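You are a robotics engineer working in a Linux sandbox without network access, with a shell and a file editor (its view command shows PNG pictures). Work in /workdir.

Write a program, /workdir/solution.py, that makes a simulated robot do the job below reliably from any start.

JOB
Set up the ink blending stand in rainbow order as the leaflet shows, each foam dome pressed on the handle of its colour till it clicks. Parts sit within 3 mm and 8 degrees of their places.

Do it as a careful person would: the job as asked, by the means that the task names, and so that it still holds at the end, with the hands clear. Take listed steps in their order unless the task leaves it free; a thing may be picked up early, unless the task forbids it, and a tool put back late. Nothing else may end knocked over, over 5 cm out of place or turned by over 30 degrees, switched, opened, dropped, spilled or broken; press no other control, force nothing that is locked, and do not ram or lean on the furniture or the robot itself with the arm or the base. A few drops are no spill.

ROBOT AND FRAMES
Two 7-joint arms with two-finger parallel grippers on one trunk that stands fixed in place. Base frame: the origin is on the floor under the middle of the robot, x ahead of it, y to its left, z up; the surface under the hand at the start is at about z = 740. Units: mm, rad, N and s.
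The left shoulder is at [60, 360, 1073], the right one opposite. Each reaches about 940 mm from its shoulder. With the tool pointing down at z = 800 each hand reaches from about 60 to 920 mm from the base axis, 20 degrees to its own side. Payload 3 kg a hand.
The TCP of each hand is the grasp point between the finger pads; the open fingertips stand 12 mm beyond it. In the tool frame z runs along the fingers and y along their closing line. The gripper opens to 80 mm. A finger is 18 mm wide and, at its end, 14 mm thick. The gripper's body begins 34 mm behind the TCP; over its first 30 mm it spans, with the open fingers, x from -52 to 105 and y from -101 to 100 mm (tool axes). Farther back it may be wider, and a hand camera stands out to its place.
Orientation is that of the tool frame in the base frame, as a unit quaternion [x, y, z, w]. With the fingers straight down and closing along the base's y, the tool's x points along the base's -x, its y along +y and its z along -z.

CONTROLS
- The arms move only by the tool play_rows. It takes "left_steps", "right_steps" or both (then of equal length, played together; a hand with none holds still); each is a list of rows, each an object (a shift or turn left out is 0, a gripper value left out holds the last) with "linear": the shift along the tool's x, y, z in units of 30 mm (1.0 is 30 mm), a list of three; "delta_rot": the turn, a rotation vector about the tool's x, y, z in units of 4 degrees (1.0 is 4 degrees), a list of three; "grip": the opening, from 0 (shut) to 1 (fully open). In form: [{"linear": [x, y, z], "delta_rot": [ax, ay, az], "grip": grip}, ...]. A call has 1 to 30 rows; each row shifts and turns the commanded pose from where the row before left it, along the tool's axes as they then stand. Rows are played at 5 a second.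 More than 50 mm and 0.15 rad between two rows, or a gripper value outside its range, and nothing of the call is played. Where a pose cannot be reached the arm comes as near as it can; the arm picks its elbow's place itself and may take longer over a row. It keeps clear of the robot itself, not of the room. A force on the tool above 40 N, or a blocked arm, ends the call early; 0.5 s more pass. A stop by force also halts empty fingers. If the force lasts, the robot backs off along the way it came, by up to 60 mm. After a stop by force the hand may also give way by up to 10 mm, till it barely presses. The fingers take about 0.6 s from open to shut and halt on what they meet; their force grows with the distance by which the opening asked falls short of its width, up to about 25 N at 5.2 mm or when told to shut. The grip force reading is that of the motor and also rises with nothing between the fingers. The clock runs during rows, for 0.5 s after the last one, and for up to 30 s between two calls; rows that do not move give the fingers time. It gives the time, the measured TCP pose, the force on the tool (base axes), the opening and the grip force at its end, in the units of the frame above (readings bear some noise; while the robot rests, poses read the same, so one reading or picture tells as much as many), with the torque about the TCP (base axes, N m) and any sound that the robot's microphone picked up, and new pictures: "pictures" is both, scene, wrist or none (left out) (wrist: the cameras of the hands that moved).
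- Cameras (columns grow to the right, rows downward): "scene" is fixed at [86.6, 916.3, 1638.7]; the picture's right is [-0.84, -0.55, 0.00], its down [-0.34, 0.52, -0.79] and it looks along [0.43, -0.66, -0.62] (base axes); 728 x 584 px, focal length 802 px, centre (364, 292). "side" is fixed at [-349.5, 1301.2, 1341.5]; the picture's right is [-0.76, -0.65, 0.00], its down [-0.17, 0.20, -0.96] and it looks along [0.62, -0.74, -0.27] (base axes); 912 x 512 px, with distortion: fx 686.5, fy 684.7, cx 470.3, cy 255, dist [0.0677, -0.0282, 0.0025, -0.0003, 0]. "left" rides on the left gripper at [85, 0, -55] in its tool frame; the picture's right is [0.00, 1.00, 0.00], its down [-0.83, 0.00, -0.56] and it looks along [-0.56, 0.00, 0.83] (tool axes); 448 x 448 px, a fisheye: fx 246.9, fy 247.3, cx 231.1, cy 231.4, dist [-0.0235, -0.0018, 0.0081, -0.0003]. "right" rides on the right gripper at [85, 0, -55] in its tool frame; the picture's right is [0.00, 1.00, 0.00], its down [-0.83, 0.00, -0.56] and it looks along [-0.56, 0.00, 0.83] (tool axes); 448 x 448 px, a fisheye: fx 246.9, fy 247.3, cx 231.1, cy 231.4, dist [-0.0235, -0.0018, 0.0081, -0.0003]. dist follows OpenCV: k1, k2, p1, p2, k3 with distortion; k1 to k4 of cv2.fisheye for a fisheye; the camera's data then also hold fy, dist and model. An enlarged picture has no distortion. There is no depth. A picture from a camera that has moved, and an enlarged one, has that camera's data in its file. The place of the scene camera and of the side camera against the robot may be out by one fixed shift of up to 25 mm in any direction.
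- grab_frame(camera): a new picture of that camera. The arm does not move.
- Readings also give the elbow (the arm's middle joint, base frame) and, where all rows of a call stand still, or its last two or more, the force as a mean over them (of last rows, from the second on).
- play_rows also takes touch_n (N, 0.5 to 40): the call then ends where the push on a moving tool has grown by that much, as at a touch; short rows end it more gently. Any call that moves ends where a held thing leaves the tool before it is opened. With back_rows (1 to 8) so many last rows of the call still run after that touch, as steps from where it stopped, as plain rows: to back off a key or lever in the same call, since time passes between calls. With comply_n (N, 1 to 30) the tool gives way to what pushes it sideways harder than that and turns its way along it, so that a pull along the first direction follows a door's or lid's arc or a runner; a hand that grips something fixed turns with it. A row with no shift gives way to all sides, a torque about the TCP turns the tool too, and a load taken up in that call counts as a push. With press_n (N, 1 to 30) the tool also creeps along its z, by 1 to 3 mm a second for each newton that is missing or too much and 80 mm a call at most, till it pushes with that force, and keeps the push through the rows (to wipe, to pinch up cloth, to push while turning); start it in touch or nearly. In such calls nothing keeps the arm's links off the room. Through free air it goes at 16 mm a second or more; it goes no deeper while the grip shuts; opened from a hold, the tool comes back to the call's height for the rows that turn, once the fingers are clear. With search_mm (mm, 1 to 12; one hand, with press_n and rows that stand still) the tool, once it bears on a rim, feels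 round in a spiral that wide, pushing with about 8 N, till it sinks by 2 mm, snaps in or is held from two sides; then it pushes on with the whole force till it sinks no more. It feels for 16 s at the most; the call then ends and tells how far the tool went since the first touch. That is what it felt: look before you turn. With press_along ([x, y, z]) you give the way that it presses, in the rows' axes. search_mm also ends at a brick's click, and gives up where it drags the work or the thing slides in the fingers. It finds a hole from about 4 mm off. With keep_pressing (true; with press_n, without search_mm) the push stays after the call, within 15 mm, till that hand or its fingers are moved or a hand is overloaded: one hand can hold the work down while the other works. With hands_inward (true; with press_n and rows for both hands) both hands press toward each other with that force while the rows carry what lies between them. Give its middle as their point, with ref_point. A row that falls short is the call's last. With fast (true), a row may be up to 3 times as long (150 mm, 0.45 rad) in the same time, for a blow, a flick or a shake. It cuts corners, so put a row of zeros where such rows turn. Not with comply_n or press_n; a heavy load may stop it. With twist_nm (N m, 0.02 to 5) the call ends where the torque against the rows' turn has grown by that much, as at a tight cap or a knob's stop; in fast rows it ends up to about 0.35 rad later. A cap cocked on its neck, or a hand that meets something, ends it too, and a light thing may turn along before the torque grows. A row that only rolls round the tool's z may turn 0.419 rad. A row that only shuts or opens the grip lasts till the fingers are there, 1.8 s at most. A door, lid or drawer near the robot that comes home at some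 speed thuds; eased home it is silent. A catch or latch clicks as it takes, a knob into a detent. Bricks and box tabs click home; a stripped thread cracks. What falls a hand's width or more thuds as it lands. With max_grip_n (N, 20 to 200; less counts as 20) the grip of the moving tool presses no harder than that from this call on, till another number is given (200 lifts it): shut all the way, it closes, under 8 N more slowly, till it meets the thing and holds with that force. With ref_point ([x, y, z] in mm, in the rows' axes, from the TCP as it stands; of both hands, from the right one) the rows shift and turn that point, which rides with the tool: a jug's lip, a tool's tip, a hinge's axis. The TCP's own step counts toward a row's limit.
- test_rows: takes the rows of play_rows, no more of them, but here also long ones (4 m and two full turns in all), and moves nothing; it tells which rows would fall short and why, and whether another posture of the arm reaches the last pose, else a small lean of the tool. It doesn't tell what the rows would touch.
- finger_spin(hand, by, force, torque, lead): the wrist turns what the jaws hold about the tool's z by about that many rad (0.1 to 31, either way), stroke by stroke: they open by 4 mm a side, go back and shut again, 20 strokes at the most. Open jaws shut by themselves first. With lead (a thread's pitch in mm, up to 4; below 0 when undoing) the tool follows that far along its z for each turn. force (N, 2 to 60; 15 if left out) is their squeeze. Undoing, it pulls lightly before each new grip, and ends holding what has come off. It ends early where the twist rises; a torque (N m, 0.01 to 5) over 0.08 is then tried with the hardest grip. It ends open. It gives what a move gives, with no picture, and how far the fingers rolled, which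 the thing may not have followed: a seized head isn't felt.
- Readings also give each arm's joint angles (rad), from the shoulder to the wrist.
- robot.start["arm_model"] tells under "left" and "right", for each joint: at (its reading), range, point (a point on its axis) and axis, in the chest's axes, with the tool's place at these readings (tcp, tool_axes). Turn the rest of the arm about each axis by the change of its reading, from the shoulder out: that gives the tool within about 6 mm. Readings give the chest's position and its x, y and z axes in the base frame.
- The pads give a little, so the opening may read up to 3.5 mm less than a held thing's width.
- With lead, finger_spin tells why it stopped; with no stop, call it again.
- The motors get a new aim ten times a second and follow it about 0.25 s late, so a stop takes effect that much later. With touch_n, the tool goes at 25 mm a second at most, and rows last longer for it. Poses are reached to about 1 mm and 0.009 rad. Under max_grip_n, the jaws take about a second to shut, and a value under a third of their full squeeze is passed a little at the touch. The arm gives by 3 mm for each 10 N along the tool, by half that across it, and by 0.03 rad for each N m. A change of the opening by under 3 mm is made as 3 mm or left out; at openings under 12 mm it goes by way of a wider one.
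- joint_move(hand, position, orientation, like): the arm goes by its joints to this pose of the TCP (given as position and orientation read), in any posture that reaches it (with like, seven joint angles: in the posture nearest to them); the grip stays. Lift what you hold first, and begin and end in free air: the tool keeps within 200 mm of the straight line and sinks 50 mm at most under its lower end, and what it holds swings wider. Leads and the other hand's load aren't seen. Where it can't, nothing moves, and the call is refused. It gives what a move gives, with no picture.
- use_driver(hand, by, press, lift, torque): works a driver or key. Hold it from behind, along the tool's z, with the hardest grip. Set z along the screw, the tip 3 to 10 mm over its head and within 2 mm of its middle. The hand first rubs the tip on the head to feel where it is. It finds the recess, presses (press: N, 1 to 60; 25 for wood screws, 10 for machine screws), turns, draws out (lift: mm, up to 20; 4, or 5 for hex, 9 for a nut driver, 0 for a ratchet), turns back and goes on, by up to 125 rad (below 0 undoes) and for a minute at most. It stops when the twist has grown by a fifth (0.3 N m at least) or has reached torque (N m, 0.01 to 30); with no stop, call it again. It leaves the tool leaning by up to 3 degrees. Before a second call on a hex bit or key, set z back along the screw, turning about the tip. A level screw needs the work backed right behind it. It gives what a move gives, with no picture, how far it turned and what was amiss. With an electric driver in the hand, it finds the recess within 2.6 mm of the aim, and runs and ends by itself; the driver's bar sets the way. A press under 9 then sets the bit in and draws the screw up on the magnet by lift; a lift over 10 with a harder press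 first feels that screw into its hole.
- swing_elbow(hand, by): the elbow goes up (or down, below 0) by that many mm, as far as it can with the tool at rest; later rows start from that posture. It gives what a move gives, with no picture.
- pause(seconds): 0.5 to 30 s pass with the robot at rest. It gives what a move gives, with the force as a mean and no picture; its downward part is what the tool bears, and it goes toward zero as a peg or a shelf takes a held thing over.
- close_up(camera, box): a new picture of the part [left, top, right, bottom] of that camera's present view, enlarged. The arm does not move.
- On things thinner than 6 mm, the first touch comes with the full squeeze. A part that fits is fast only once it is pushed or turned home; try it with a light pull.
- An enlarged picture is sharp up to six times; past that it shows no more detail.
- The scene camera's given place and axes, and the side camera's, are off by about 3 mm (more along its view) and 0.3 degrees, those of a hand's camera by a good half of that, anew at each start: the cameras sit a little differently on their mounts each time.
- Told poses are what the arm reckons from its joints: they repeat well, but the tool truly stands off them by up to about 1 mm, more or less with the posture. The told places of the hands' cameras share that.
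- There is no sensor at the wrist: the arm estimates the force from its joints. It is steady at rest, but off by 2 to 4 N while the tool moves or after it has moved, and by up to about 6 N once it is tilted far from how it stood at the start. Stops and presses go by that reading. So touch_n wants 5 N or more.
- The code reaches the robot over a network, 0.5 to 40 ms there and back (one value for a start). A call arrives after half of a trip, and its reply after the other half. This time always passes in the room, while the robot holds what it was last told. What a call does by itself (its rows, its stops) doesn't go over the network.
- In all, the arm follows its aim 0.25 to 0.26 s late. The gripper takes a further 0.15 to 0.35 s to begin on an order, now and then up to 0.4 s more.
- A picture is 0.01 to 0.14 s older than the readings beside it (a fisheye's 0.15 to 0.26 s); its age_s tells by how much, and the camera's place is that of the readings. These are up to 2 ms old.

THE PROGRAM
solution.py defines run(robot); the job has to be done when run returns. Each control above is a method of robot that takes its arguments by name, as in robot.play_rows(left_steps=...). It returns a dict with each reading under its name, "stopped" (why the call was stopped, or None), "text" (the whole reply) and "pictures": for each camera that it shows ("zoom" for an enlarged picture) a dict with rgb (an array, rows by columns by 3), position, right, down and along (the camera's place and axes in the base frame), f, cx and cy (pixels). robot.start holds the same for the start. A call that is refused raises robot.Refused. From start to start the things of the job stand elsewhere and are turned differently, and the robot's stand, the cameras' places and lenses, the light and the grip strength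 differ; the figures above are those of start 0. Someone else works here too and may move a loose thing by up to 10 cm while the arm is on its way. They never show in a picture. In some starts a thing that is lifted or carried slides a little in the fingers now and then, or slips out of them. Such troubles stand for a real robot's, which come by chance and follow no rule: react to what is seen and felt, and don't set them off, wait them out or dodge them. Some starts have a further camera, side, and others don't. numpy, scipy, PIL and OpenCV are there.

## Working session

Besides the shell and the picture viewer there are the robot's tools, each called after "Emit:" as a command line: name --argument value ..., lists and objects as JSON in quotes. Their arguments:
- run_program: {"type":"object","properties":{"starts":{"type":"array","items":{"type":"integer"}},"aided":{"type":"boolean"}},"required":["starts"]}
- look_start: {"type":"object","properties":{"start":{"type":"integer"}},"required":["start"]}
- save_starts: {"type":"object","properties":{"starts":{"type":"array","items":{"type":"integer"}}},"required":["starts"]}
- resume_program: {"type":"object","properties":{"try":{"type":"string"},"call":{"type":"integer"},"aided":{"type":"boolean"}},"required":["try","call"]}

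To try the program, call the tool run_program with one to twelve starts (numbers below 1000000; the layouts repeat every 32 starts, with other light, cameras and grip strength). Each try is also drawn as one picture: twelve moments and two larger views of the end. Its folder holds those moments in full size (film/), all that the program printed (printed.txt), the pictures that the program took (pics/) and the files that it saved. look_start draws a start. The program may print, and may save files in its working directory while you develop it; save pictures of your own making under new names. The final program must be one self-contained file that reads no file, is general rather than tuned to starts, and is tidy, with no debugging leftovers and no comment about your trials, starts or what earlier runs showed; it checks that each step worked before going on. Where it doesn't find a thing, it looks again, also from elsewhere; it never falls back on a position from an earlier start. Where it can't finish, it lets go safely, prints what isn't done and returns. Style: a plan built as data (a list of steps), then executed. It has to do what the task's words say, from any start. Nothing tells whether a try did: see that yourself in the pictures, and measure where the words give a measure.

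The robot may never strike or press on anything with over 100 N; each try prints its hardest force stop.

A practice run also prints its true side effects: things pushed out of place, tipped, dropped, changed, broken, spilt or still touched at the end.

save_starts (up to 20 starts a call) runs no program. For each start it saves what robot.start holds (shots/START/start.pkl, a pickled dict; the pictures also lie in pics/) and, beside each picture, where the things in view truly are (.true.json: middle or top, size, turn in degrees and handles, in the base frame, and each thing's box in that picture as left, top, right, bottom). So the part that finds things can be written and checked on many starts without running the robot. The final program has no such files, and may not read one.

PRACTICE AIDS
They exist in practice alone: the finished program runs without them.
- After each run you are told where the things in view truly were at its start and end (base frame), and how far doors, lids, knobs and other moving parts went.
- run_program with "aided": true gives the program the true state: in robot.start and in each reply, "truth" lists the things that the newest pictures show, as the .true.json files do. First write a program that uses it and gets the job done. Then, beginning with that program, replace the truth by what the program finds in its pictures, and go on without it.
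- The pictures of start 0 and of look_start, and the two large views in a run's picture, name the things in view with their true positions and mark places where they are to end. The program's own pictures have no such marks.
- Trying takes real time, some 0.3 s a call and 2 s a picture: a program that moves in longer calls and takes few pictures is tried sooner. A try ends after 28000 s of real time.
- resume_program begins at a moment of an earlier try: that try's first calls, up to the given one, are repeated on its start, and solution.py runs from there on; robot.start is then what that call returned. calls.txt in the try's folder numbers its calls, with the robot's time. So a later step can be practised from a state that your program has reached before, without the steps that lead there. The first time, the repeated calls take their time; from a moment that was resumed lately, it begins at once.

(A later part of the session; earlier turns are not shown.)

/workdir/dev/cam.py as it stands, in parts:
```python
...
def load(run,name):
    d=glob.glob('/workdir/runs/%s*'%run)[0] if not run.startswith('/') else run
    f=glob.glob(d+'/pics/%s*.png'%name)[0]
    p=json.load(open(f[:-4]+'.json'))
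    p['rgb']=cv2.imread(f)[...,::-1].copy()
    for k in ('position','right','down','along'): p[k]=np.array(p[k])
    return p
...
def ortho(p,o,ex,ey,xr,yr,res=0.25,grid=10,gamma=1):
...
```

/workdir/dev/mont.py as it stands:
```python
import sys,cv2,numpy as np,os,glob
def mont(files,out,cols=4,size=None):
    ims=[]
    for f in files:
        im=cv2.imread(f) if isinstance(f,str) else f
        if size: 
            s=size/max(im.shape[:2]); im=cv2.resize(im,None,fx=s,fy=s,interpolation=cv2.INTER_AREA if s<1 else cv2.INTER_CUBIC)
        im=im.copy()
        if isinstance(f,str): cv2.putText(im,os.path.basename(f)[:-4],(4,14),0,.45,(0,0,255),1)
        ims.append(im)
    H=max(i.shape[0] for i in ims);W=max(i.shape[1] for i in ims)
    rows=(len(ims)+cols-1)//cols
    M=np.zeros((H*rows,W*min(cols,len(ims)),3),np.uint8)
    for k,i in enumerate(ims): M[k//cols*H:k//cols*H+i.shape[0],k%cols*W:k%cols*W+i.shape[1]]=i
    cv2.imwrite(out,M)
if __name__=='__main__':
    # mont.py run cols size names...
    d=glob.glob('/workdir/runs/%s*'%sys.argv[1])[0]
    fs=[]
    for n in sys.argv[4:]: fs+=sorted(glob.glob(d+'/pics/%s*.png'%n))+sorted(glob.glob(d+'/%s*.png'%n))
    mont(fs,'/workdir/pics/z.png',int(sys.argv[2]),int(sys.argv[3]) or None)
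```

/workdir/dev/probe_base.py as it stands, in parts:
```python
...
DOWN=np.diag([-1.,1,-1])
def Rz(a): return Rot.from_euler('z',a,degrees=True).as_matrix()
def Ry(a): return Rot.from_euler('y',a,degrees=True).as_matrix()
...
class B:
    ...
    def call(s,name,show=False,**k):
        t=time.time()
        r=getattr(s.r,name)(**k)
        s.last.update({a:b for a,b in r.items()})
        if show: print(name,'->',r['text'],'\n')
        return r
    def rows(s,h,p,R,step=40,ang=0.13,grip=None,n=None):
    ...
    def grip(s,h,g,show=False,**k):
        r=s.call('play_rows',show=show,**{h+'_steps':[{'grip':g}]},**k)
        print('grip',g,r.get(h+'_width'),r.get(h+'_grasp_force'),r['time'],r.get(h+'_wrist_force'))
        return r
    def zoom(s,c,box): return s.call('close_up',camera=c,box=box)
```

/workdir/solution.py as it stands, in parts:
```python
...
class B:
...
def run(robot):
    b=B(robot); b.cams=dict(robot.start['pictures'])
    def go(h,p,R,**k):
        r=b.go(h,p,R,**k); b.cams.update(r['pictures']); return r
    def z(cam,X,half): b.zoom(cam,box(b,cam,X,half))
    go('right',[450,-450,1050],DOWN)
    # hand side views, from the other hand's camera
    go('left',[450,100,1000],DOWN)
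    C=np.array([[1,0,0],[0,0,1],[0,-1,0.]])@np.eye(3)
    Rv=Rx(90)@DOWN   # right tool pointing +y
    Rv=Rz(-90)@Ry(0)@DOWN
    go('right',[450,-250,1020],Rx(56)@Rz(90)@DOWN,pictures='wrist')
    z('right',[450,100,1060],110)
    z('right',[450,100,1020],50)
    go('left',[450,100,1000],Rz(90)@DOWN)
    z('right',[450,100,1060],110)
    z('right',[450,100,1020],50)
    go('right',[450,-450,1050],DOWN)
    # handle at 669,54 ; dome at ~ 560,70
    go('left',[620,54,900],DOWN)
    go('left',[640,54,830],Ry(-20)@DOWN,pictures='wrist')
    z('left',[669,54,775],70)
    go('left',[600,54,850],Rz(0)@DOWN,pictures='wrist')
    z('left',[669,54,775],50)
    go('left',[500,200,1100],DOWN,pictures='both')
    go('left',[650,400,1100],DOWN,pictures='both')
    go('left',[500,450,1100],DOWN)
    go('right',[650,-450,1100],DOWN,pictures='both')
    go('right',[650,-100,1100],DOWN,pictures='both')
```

View /workdir/pics/z2.png

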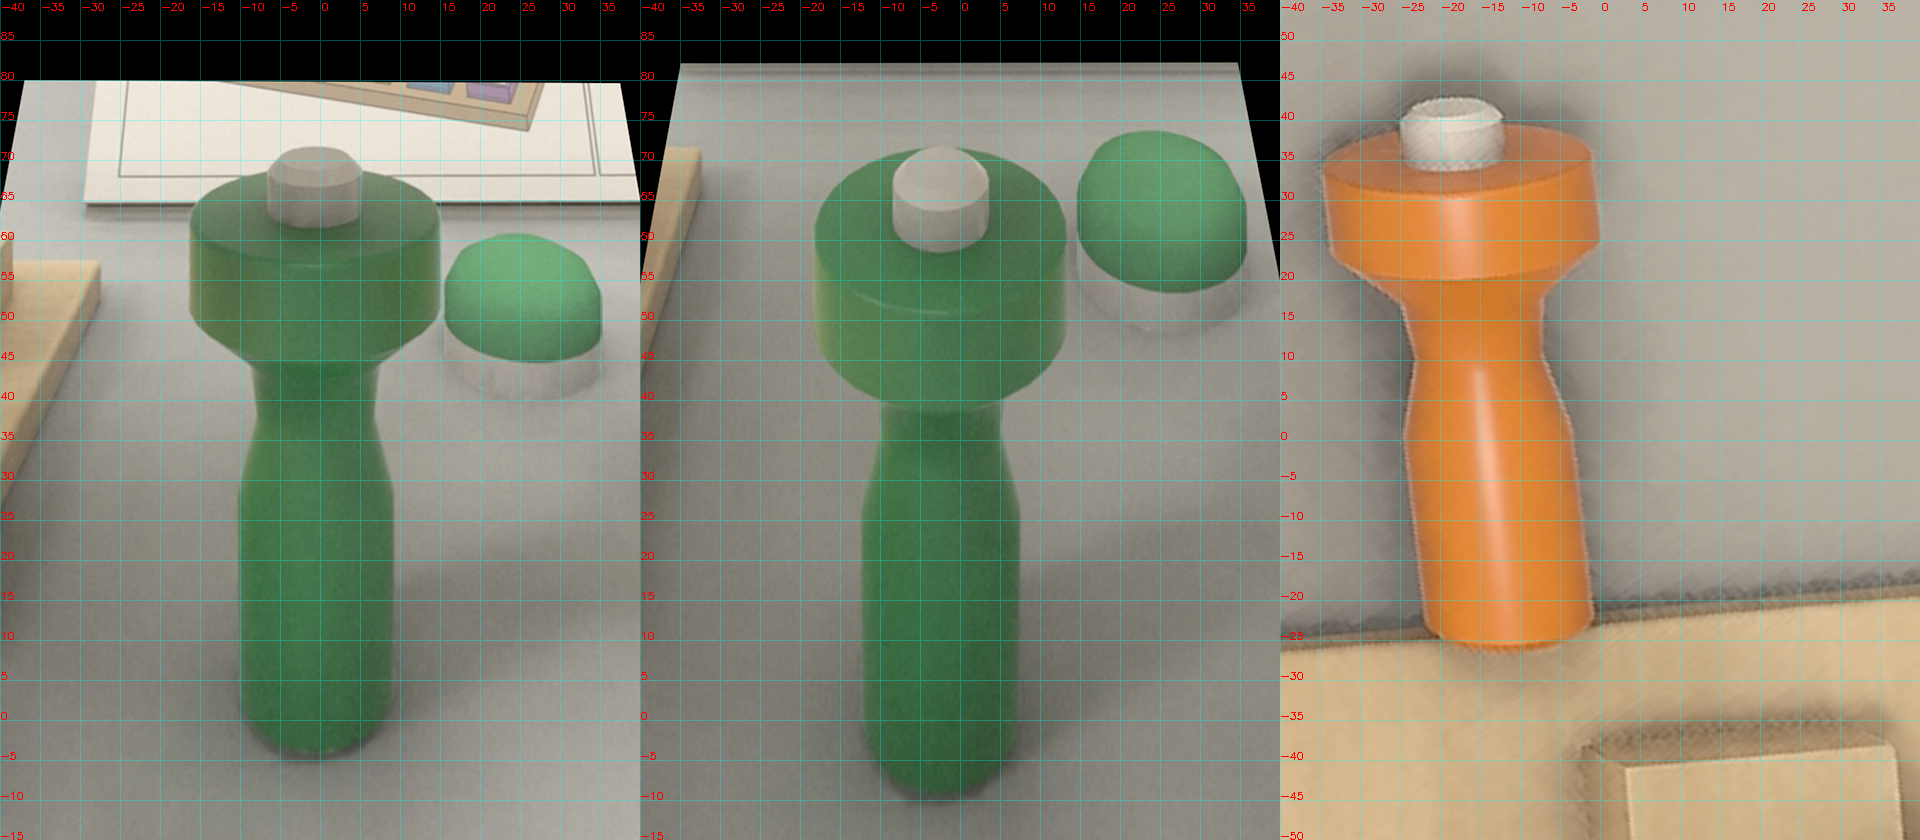

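View /workdir/pics/z.png

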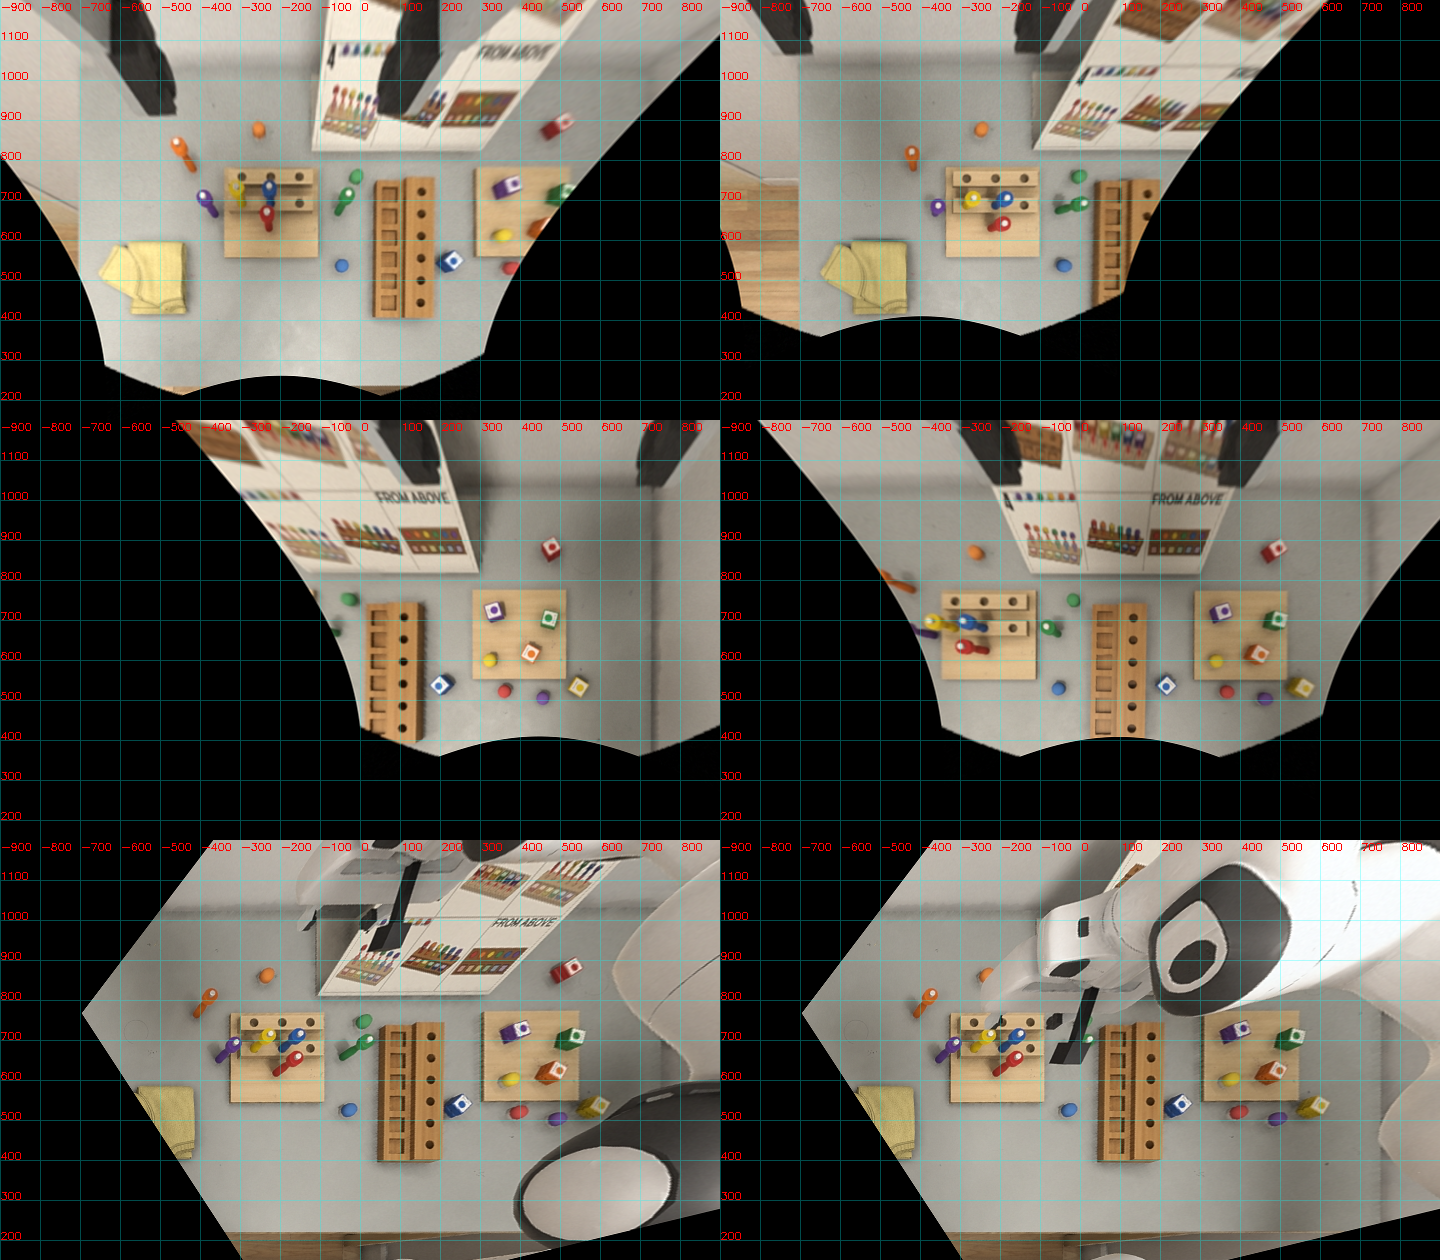

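```bash
cd /workdir; python3 - <<'E'
import sys;sys.path.insert(0,'/workdir/dev')
from cam import *
import pickle
from mont import mont
ims=[]
for i in range(16):
    s=pickle.load(open(f'shots/{i}/start.pkl','rb'))
    p=s['pictures']['scene']
    im=ortho(p,[0,0,740],[0,-1,0],[1,0,0],(-700,1000),(150,1200),res=3.2,grid=100)
    cv2.putText(im,str(i),(30,40),0,1,(0,0,255),2)
    ims.append(im)
mont(ims,'pics/z.png',4)
ims=[]
for i in range(16):
    s=pickle.load(open(f'shots/{i}/start.pkl','rb'))
    im=s['pictures']['side']['rgb'][...,::-1].copy()
    cv2.putText(im,str(i),(30,40),0,1,(0,0,255),2)
    ims.append(im)
mont(ims,'pics/z2.png',4,500)
E
```

```text
(no output)
```

View /workdir/pics/z.png

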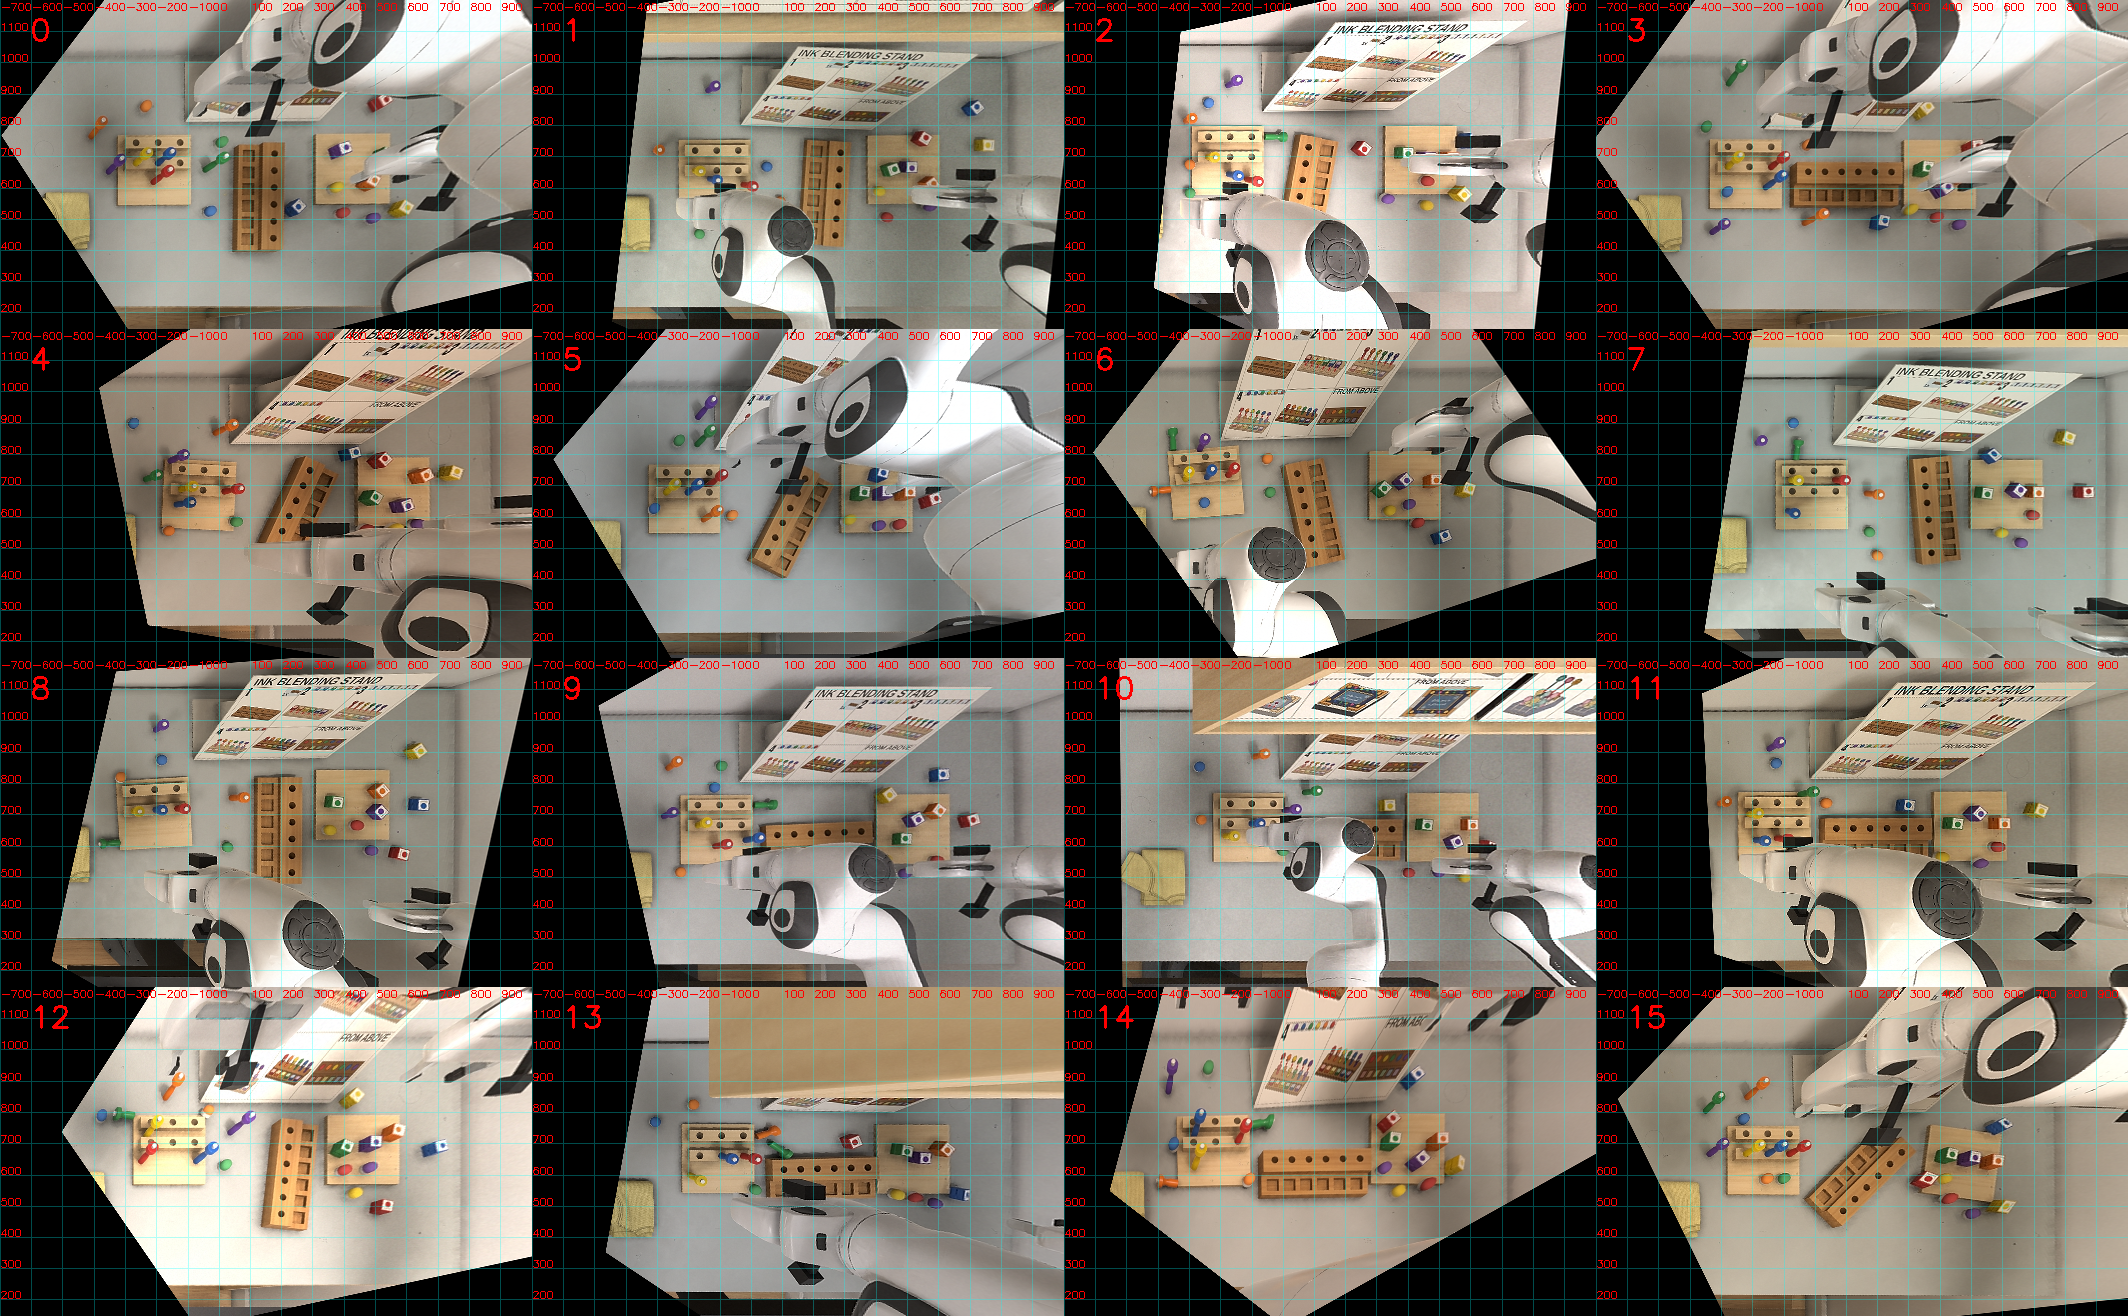

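View /workdir/pics/z2.png

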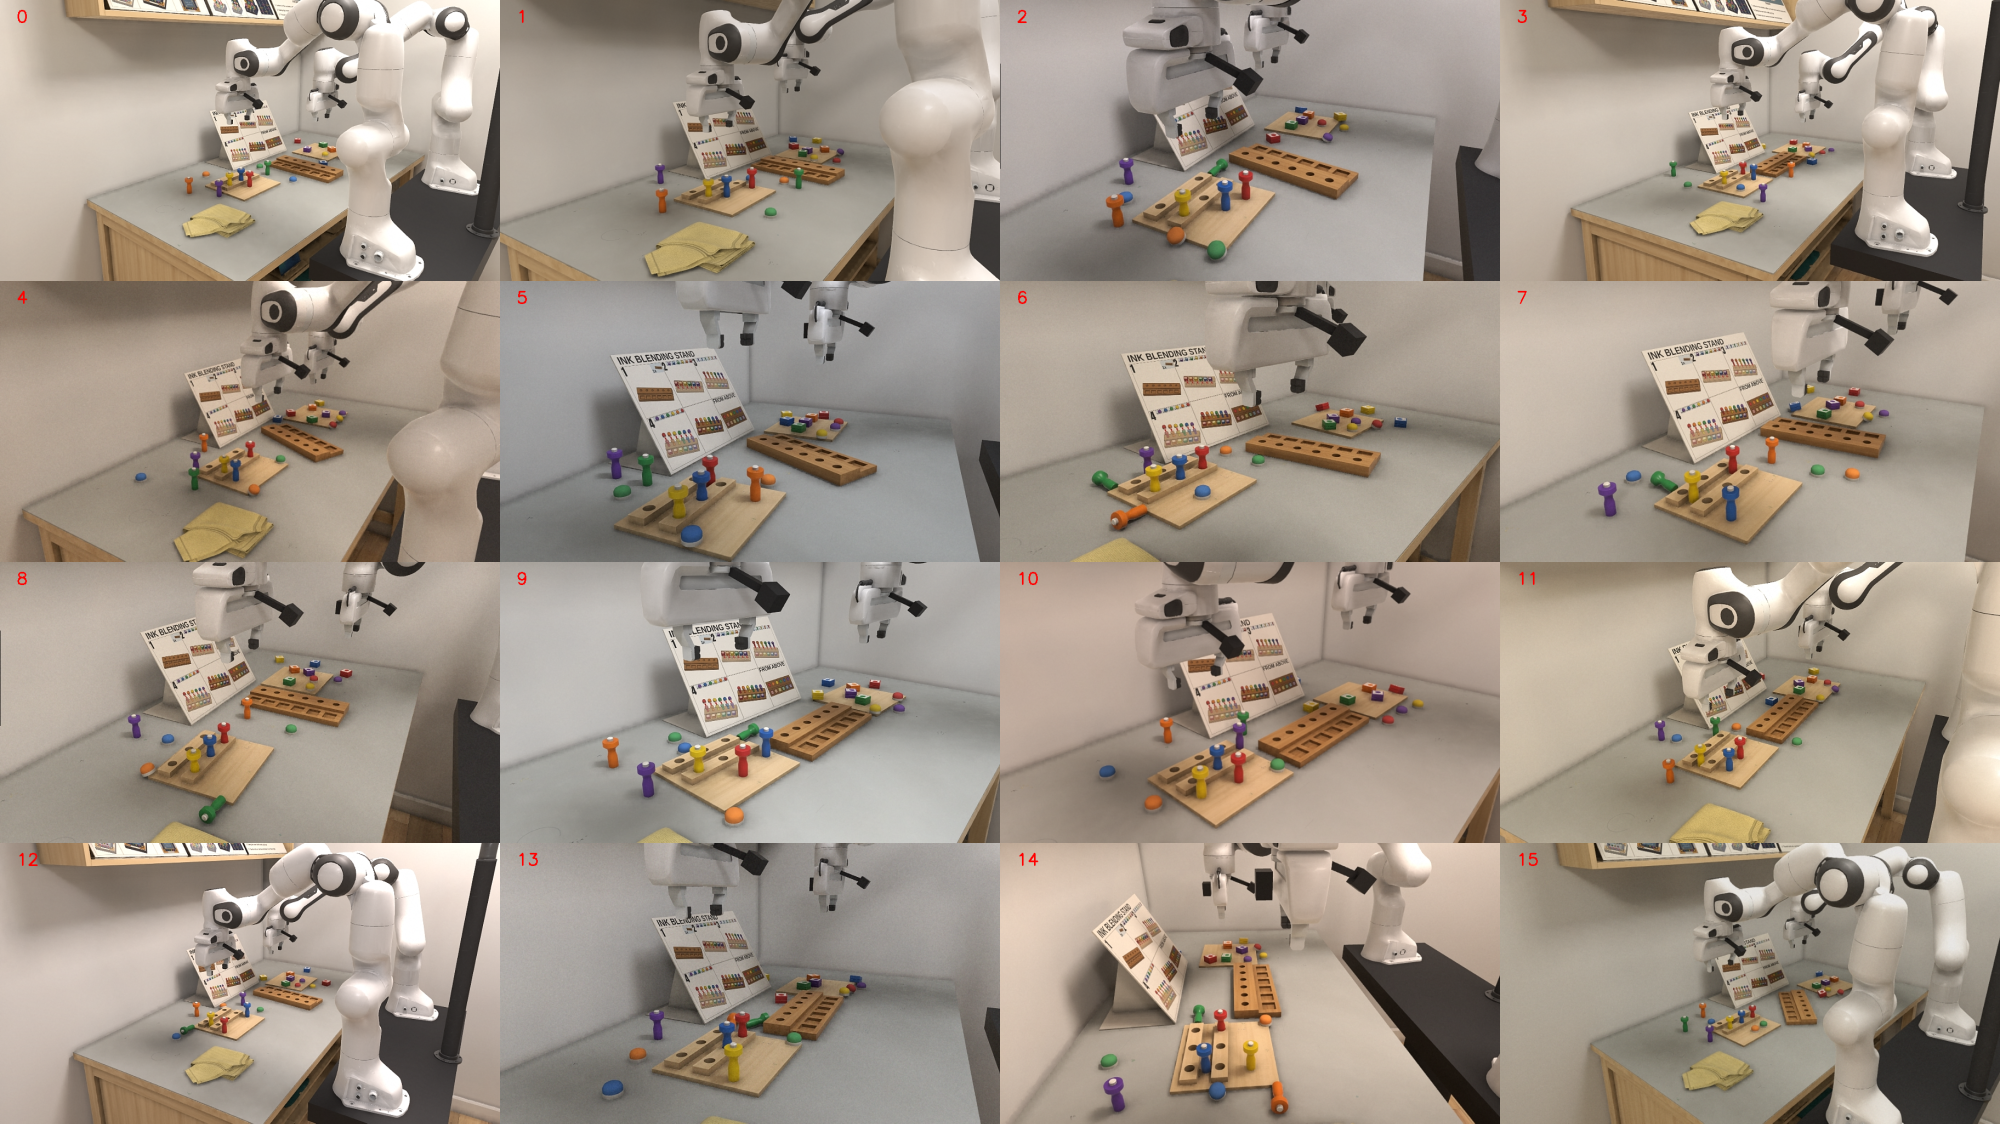

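```bash
cd /workdir; cat >> dev/probe_base.py <<'E'
def box(b,cam,X,half):
    p=b.cams[cam]; R=np.array([p['right'],p['down'],p['along']]); c=R@(np.array(X,float)-p['position'])
    if p.get('model')=='fisheye':
        r=np.hypot(c[0],c[1]);th=np.arctan2(r,c[2]);s=th*(1-0.0235*th*th)/r
    else: s=1/c[2]
    u,v=p['f']*c[0]*s+p['cx'],p['f']*c[1]*s+p['cy']
    H,W=p['rgb'].shape[:2]
    return [max(0,u-half),max(0,v-half*H/W),min(W,u+half),min(H,v+half*H/W)]
def extra(r):
    return {k:v for k,v in r.items() if not any(k.startswith(x) for x in('left_','right_','chest','truth','pictures','text','left joints','right joints'))}
E
cat dev/probe_base.py > solution.py; cat >> solution.py <<'E'
def run(robot):
    b=B(robot); b.cams=dict(robot.start['pictures'])
    def go(h,p,R,**k):
        r=b.go(h,p,R,**k); b.cams.update(r['pictures']); print('   ',extra(r)); return r
    def z(cam,X,half): b.zoom(cam,box(b,cam,X,half))
    def still(h,n,**k):
        r=b.call('play_rows',**{h+'_steps':[{}]*n},**k); print('still',k,r[h+'_position'],r[h+'_wrist_force'],r.get(h+'_mean force'),r[h+'_width'],extra(r)); return r
    a=np.radians(179.3);ex=np.array([np.cos(a),np.sin(a),0]);ey=np.array([-np.sin(a),np.cos(a),0]);S=np.array([571,-97,0.])
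    go('left',[450,450,1050],DOWN)
    h='right'
    # ink
    R=Rz(45)@DOWN; P=np.array([541,-213,0.]); U=np.array([0,0,1.])
    go(h,P+U*830,R,pictures='wrist',grip=0.65); z(h,P+U*752,45)
    go(h,P+U*790,R,pictures='wrist'); z(h,P+U*752,60)
    go(h,P+U*761,R,step=20)
    b.grip(h,0); still(h,2)
    go(h,P+U*830,R,pictures='wrist'); z(h,P+U*820,70)
    R=Rz(-0.7)@DOWN; P=S+78*ex-35*ey
    go(h,P+U*830,R); go(h,P+U*790,R,pictures='wrist'); z(h,P+U*770,90)
    for i in range(3): go(h,P+U*785,R)
    go(h,P+U*765,R,step=3,touch_n=6)
    still(h,2)
    still(h,5,press_n=10,search_mm=4)
    still(h,2,pictures='wrist'); z(h,P+U*760,90)
    b.grip(h,0.55)
    go(h,P+U*850,R,pictures='wrist'); z(h,P+U*760,60)
    go(h,[450,-450,1050],DOWN)
    # handle
    h='left';P=np.array([669,54,0.]);R=Rz(-30)@DOWN
    go(h,P+U*900,R,grip=0.65)
    go(h,P+U*830,R,pictures='wrist'); z(h,P+U*780,70)
    go(h,P+U*802,R,step=20); b.grip(h,0); still(h,2)
    go(h,P+U*860,R,pictures='wrist'); z(h,P+U*835,80)
    P=S+78*ex+33*ey
    go(h,P+U*860,R); go(h,P+U*840,R,pictures='wrist'); z(h,P+U*800,90)
    for i in range(2): go(h,P+U*835,R)
    go(h,P+U*800,R,step=3,touch_n=6)
    still(h,2)
    still(h,5,press_n=10,search_mm=4)
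    still(h,2,pictures='wrist'); z(h,P+U*780,90)
    b.grip(h,0.55)
    go(h,P+U*900,R,pictures='wrist')
    # dome
    r=b.call('grab_frame',camera='scene')
    go(h,[525,52,850],DOWN,pictures='wrist'); z(h,[525,52,750],40)
    go(h,[525,52,790],DOWN,pictures='wrist'); z(h,[525,52,750],50)
    go(h,[525,52,755],DOWN,step=15); b.grip(h,0); still(h,2)
    go(h,[525,52,880],DOWN,pictures='wrist'); z(h,[525,52,875],60)
    go(h,P+U*880,R); go(h,P+U*845,R,pictures='wrist'); z(h,P+U*815,80)
    go(h,P+U*815,R,step=2,touch_n=6)
    still(h,2)
    still(h,5,press_n=25,search_mm=4)
    still(h,2,pictures='wrist'); z(h,P+U*815,80)
    b.grip(h,0.55)
    go(h,P+U*870,R,pictures='both'); z(h,P+U*800,60)
    go(h,[500,300,1000],DOWN)
    for D in (925,930,935,938,941,944):
      for tilt in (40,50,60):
        d=np.array([899,-88,-275.]);d/=np.linalg.norm(d)
        r=robot.test_rows(left_steps=b.rows('left',np.array([60,360,1073])+D*d,Rz(-5.6)@Ry(-tilt)@DOWN,n=20)); print(D,tilt,r['text'])
E
```

```text
(no output)
```

Emit:
run_program --starts '[0]'

```text
start 0: the program ran to its end; ended at 95 s after 85 calls; force stops 0; side effects: none; picture: runs/007_start0/film.png
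truly, at the start (base frame, mm): blending stand middle [571.0, -97.0, 754.0], turned 179.0 degrees; blending ink middle [870.0, -477.0, 752.0], turned -58.0 degrees; blending handle middle [625.0, 225.0, 783.0], turned -137.0 degrees; blending ink middle [615.0, -428.0, 761.0], turned -30.0 degrees; blending handle middle [777.0, 415.0, 774.0], turned 91.0 degrees; blending ink middle [536.0, -543.0, 752.0], turned -32.0 degrees; blending handle middle [677.0, 288.0, 783.0], turned -90.0 degrees; blending ink middle [696.0, -473.0, 761.0], turned 165.0 degrees; blending handle middle [669.0, 54.0, 774.0], turned -89.0 degrees; blending ink middle [541.0, -213.0, 752.0], turned -135.0 degrees; blending handle middle [677.0, 220.0, 783.0], turned -90.0 degrees; blending ink middle [714.0, -342.0, 761.0], turned 18.0 degrees; blending handle middle [664.0, 360.0, 774.0], turned -112.0 degrees; foam dome middle [525.0, -364.0, 751.0], turned 83.0 degrees; foam dome middle [863.0, 249.0, 751.0], turned 28.0 degrees; foam dome middle [600.0, -332.0, 760.0], turned -90.0 degrees
truly, at the end (base frame, mm): blending stand middle [570.0, -100.0, 754.0], turned -180.0 degrees; blending ink middle [870.0, -477.0, 752.0], turned -58.0 degrees; blending handle middle [625.0, 225.0, 783.0], turned -137.0 degrees; blending ink middle [615.0, -428.0, 761.0], turned -30.0 degrees; blending handle middle [777.0, 415.0, 774.0], turned 91.0 degrees; blending ink middle [536.0, -543.0, 752.0], turned -32.0 degrees; blending handle middle [677.0, 288.0, 783.0], turned -90.0 degrees; blending ink middle [696.0, -473.0, 761.0], turned 165.0 degrees; blending handle middle [492.0, -134.0, 782.0], turned -89.0 degrees; blending ink middle [493.0, -66.0, 762.0], turned -180.0 degrees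; blending handle middle [677.0, 220.0, 783.0], turned -90.0 degrees; blending ink middle [714.0, -342.0, 761.0], turned 18.0 degrees; blending handle middle [664.0, 360.0, 774.0], turned -112.0 degrees; foam dome middle [525.0, -364.0, 751.0], turned 83.0 degrees; foam dome middle [863.0, 249.0, 751.0], turned 28.0 degrees; foam dome middle [600.0, -332.0, 760.0], turned -90.0 degrees
] [-0.11  0.03  0.13] stop None t 68.2 F [1.4, 0.1, -1.9] w 25.0 26.0 q [0.665, 0.623, 0.199, 1.801, -0.173, 0.737, 0.431]
    {'stopped': None, 'time': 68.2}
go left [ 492.6 -129.   815. ] err [ 0.5 -0.5 15.9] [-0.08  0.14  0.02] stop stopped in row 11 (left hand): the force on the tool changed by as much as was asked; the commanded pose now lies on the row's line, as far along as the tool got t 70.8 F [0.8, -1.1, -0.2] w 30.1 24.8 q [0.668, 0.649, 0.194, 1.796, -0.18, 0.716, 0.435]
    {'stopped': "stopped in row 11 (left hand): the force on the tool changed by as much as was asked; the commanded pose now lies on the row's line, as far along as the tool got", 'time': 70.8, 'stopped in row 11 (left hand)': "the force on the tool changed by as much as was asked; the commanded pose now lies on the row's line, as far along as the tool got"}
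still {} [492.5, -128.5, 830.9] [1.0, -1.8, -1.3] [0.9, -1.63, -0.91] 30.1 {'stopped': None, 'time': 71.7}
still {'press_n': 25, 'search_mm': 4} [492.0, -129.3, 830.6] [1.8, -3.7, 4.8] [0.94, -0.6, 6.13] 30.4 {'stopped': None, 'time': 88.8, 'the left tool went since the first touch': [-1.2, 0.0, 0.0]}
still {'pictures': 'wrist'} [492.0, -129.4, 830.6] [1.7, -3.7, 5.0] [1.68, -3.71, 5.01] 30.4 {'stopped': None, 'time': 89.7}
grip 0.55 44.2 0.1 91.1 [1.0, -3.8, -1.8]
go left [ 492.6 -129.   870. ] err [-0.4  1.2 -4.8] [ 0.22 -0.06  0.74] stop None t 91.8 F [2.2, -1.7, -1.5] w 44.2 0.0 q [0.651, 0.581, 0.211, 1.812, -0.162, 0.764, 0.41]
    {'stopped': None, 'time': 91.8}
go left [ 500  300 1000] err [ 0.3 -1.3  3.7] [0.   0.11 0.23] stop None t 94.8 F [-0.4, -2.7, -1.5] w 44.2 0.1 q [0.206, -0.218, -0.068, 2.501, -0.019, 0.859, 0.148]
    {'stopped': None, 'time': 94.8}
925 40 every row is in reach
925 50 every row is in reach
925 60 every row is in reach
930 40 every row is in reach
930 50 every row is in reach
930 60 every row is in reach
935 40 every row is in reach
935 50 every row is in reach
935 60 every row is in reach
938 40 every row is in reach
938 50 every row is in reach
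938 60 every row is in reach
941 40 every row is in reach
941 50 every row is in reach
941 60 every row is in reach
944 40 left hand would fall short: row 20 (row 20: the arm is stretched; short by 5.0 mm and 0.0 rad; no clear posture reaches the last pose from here)
944 50 every row is in reach
944 60 left hand would fall short: row 20 (row 20: the arm is stretched; short by 4.0 mm and 0.0 rad; no clear posture reaches the last pose from here)
```

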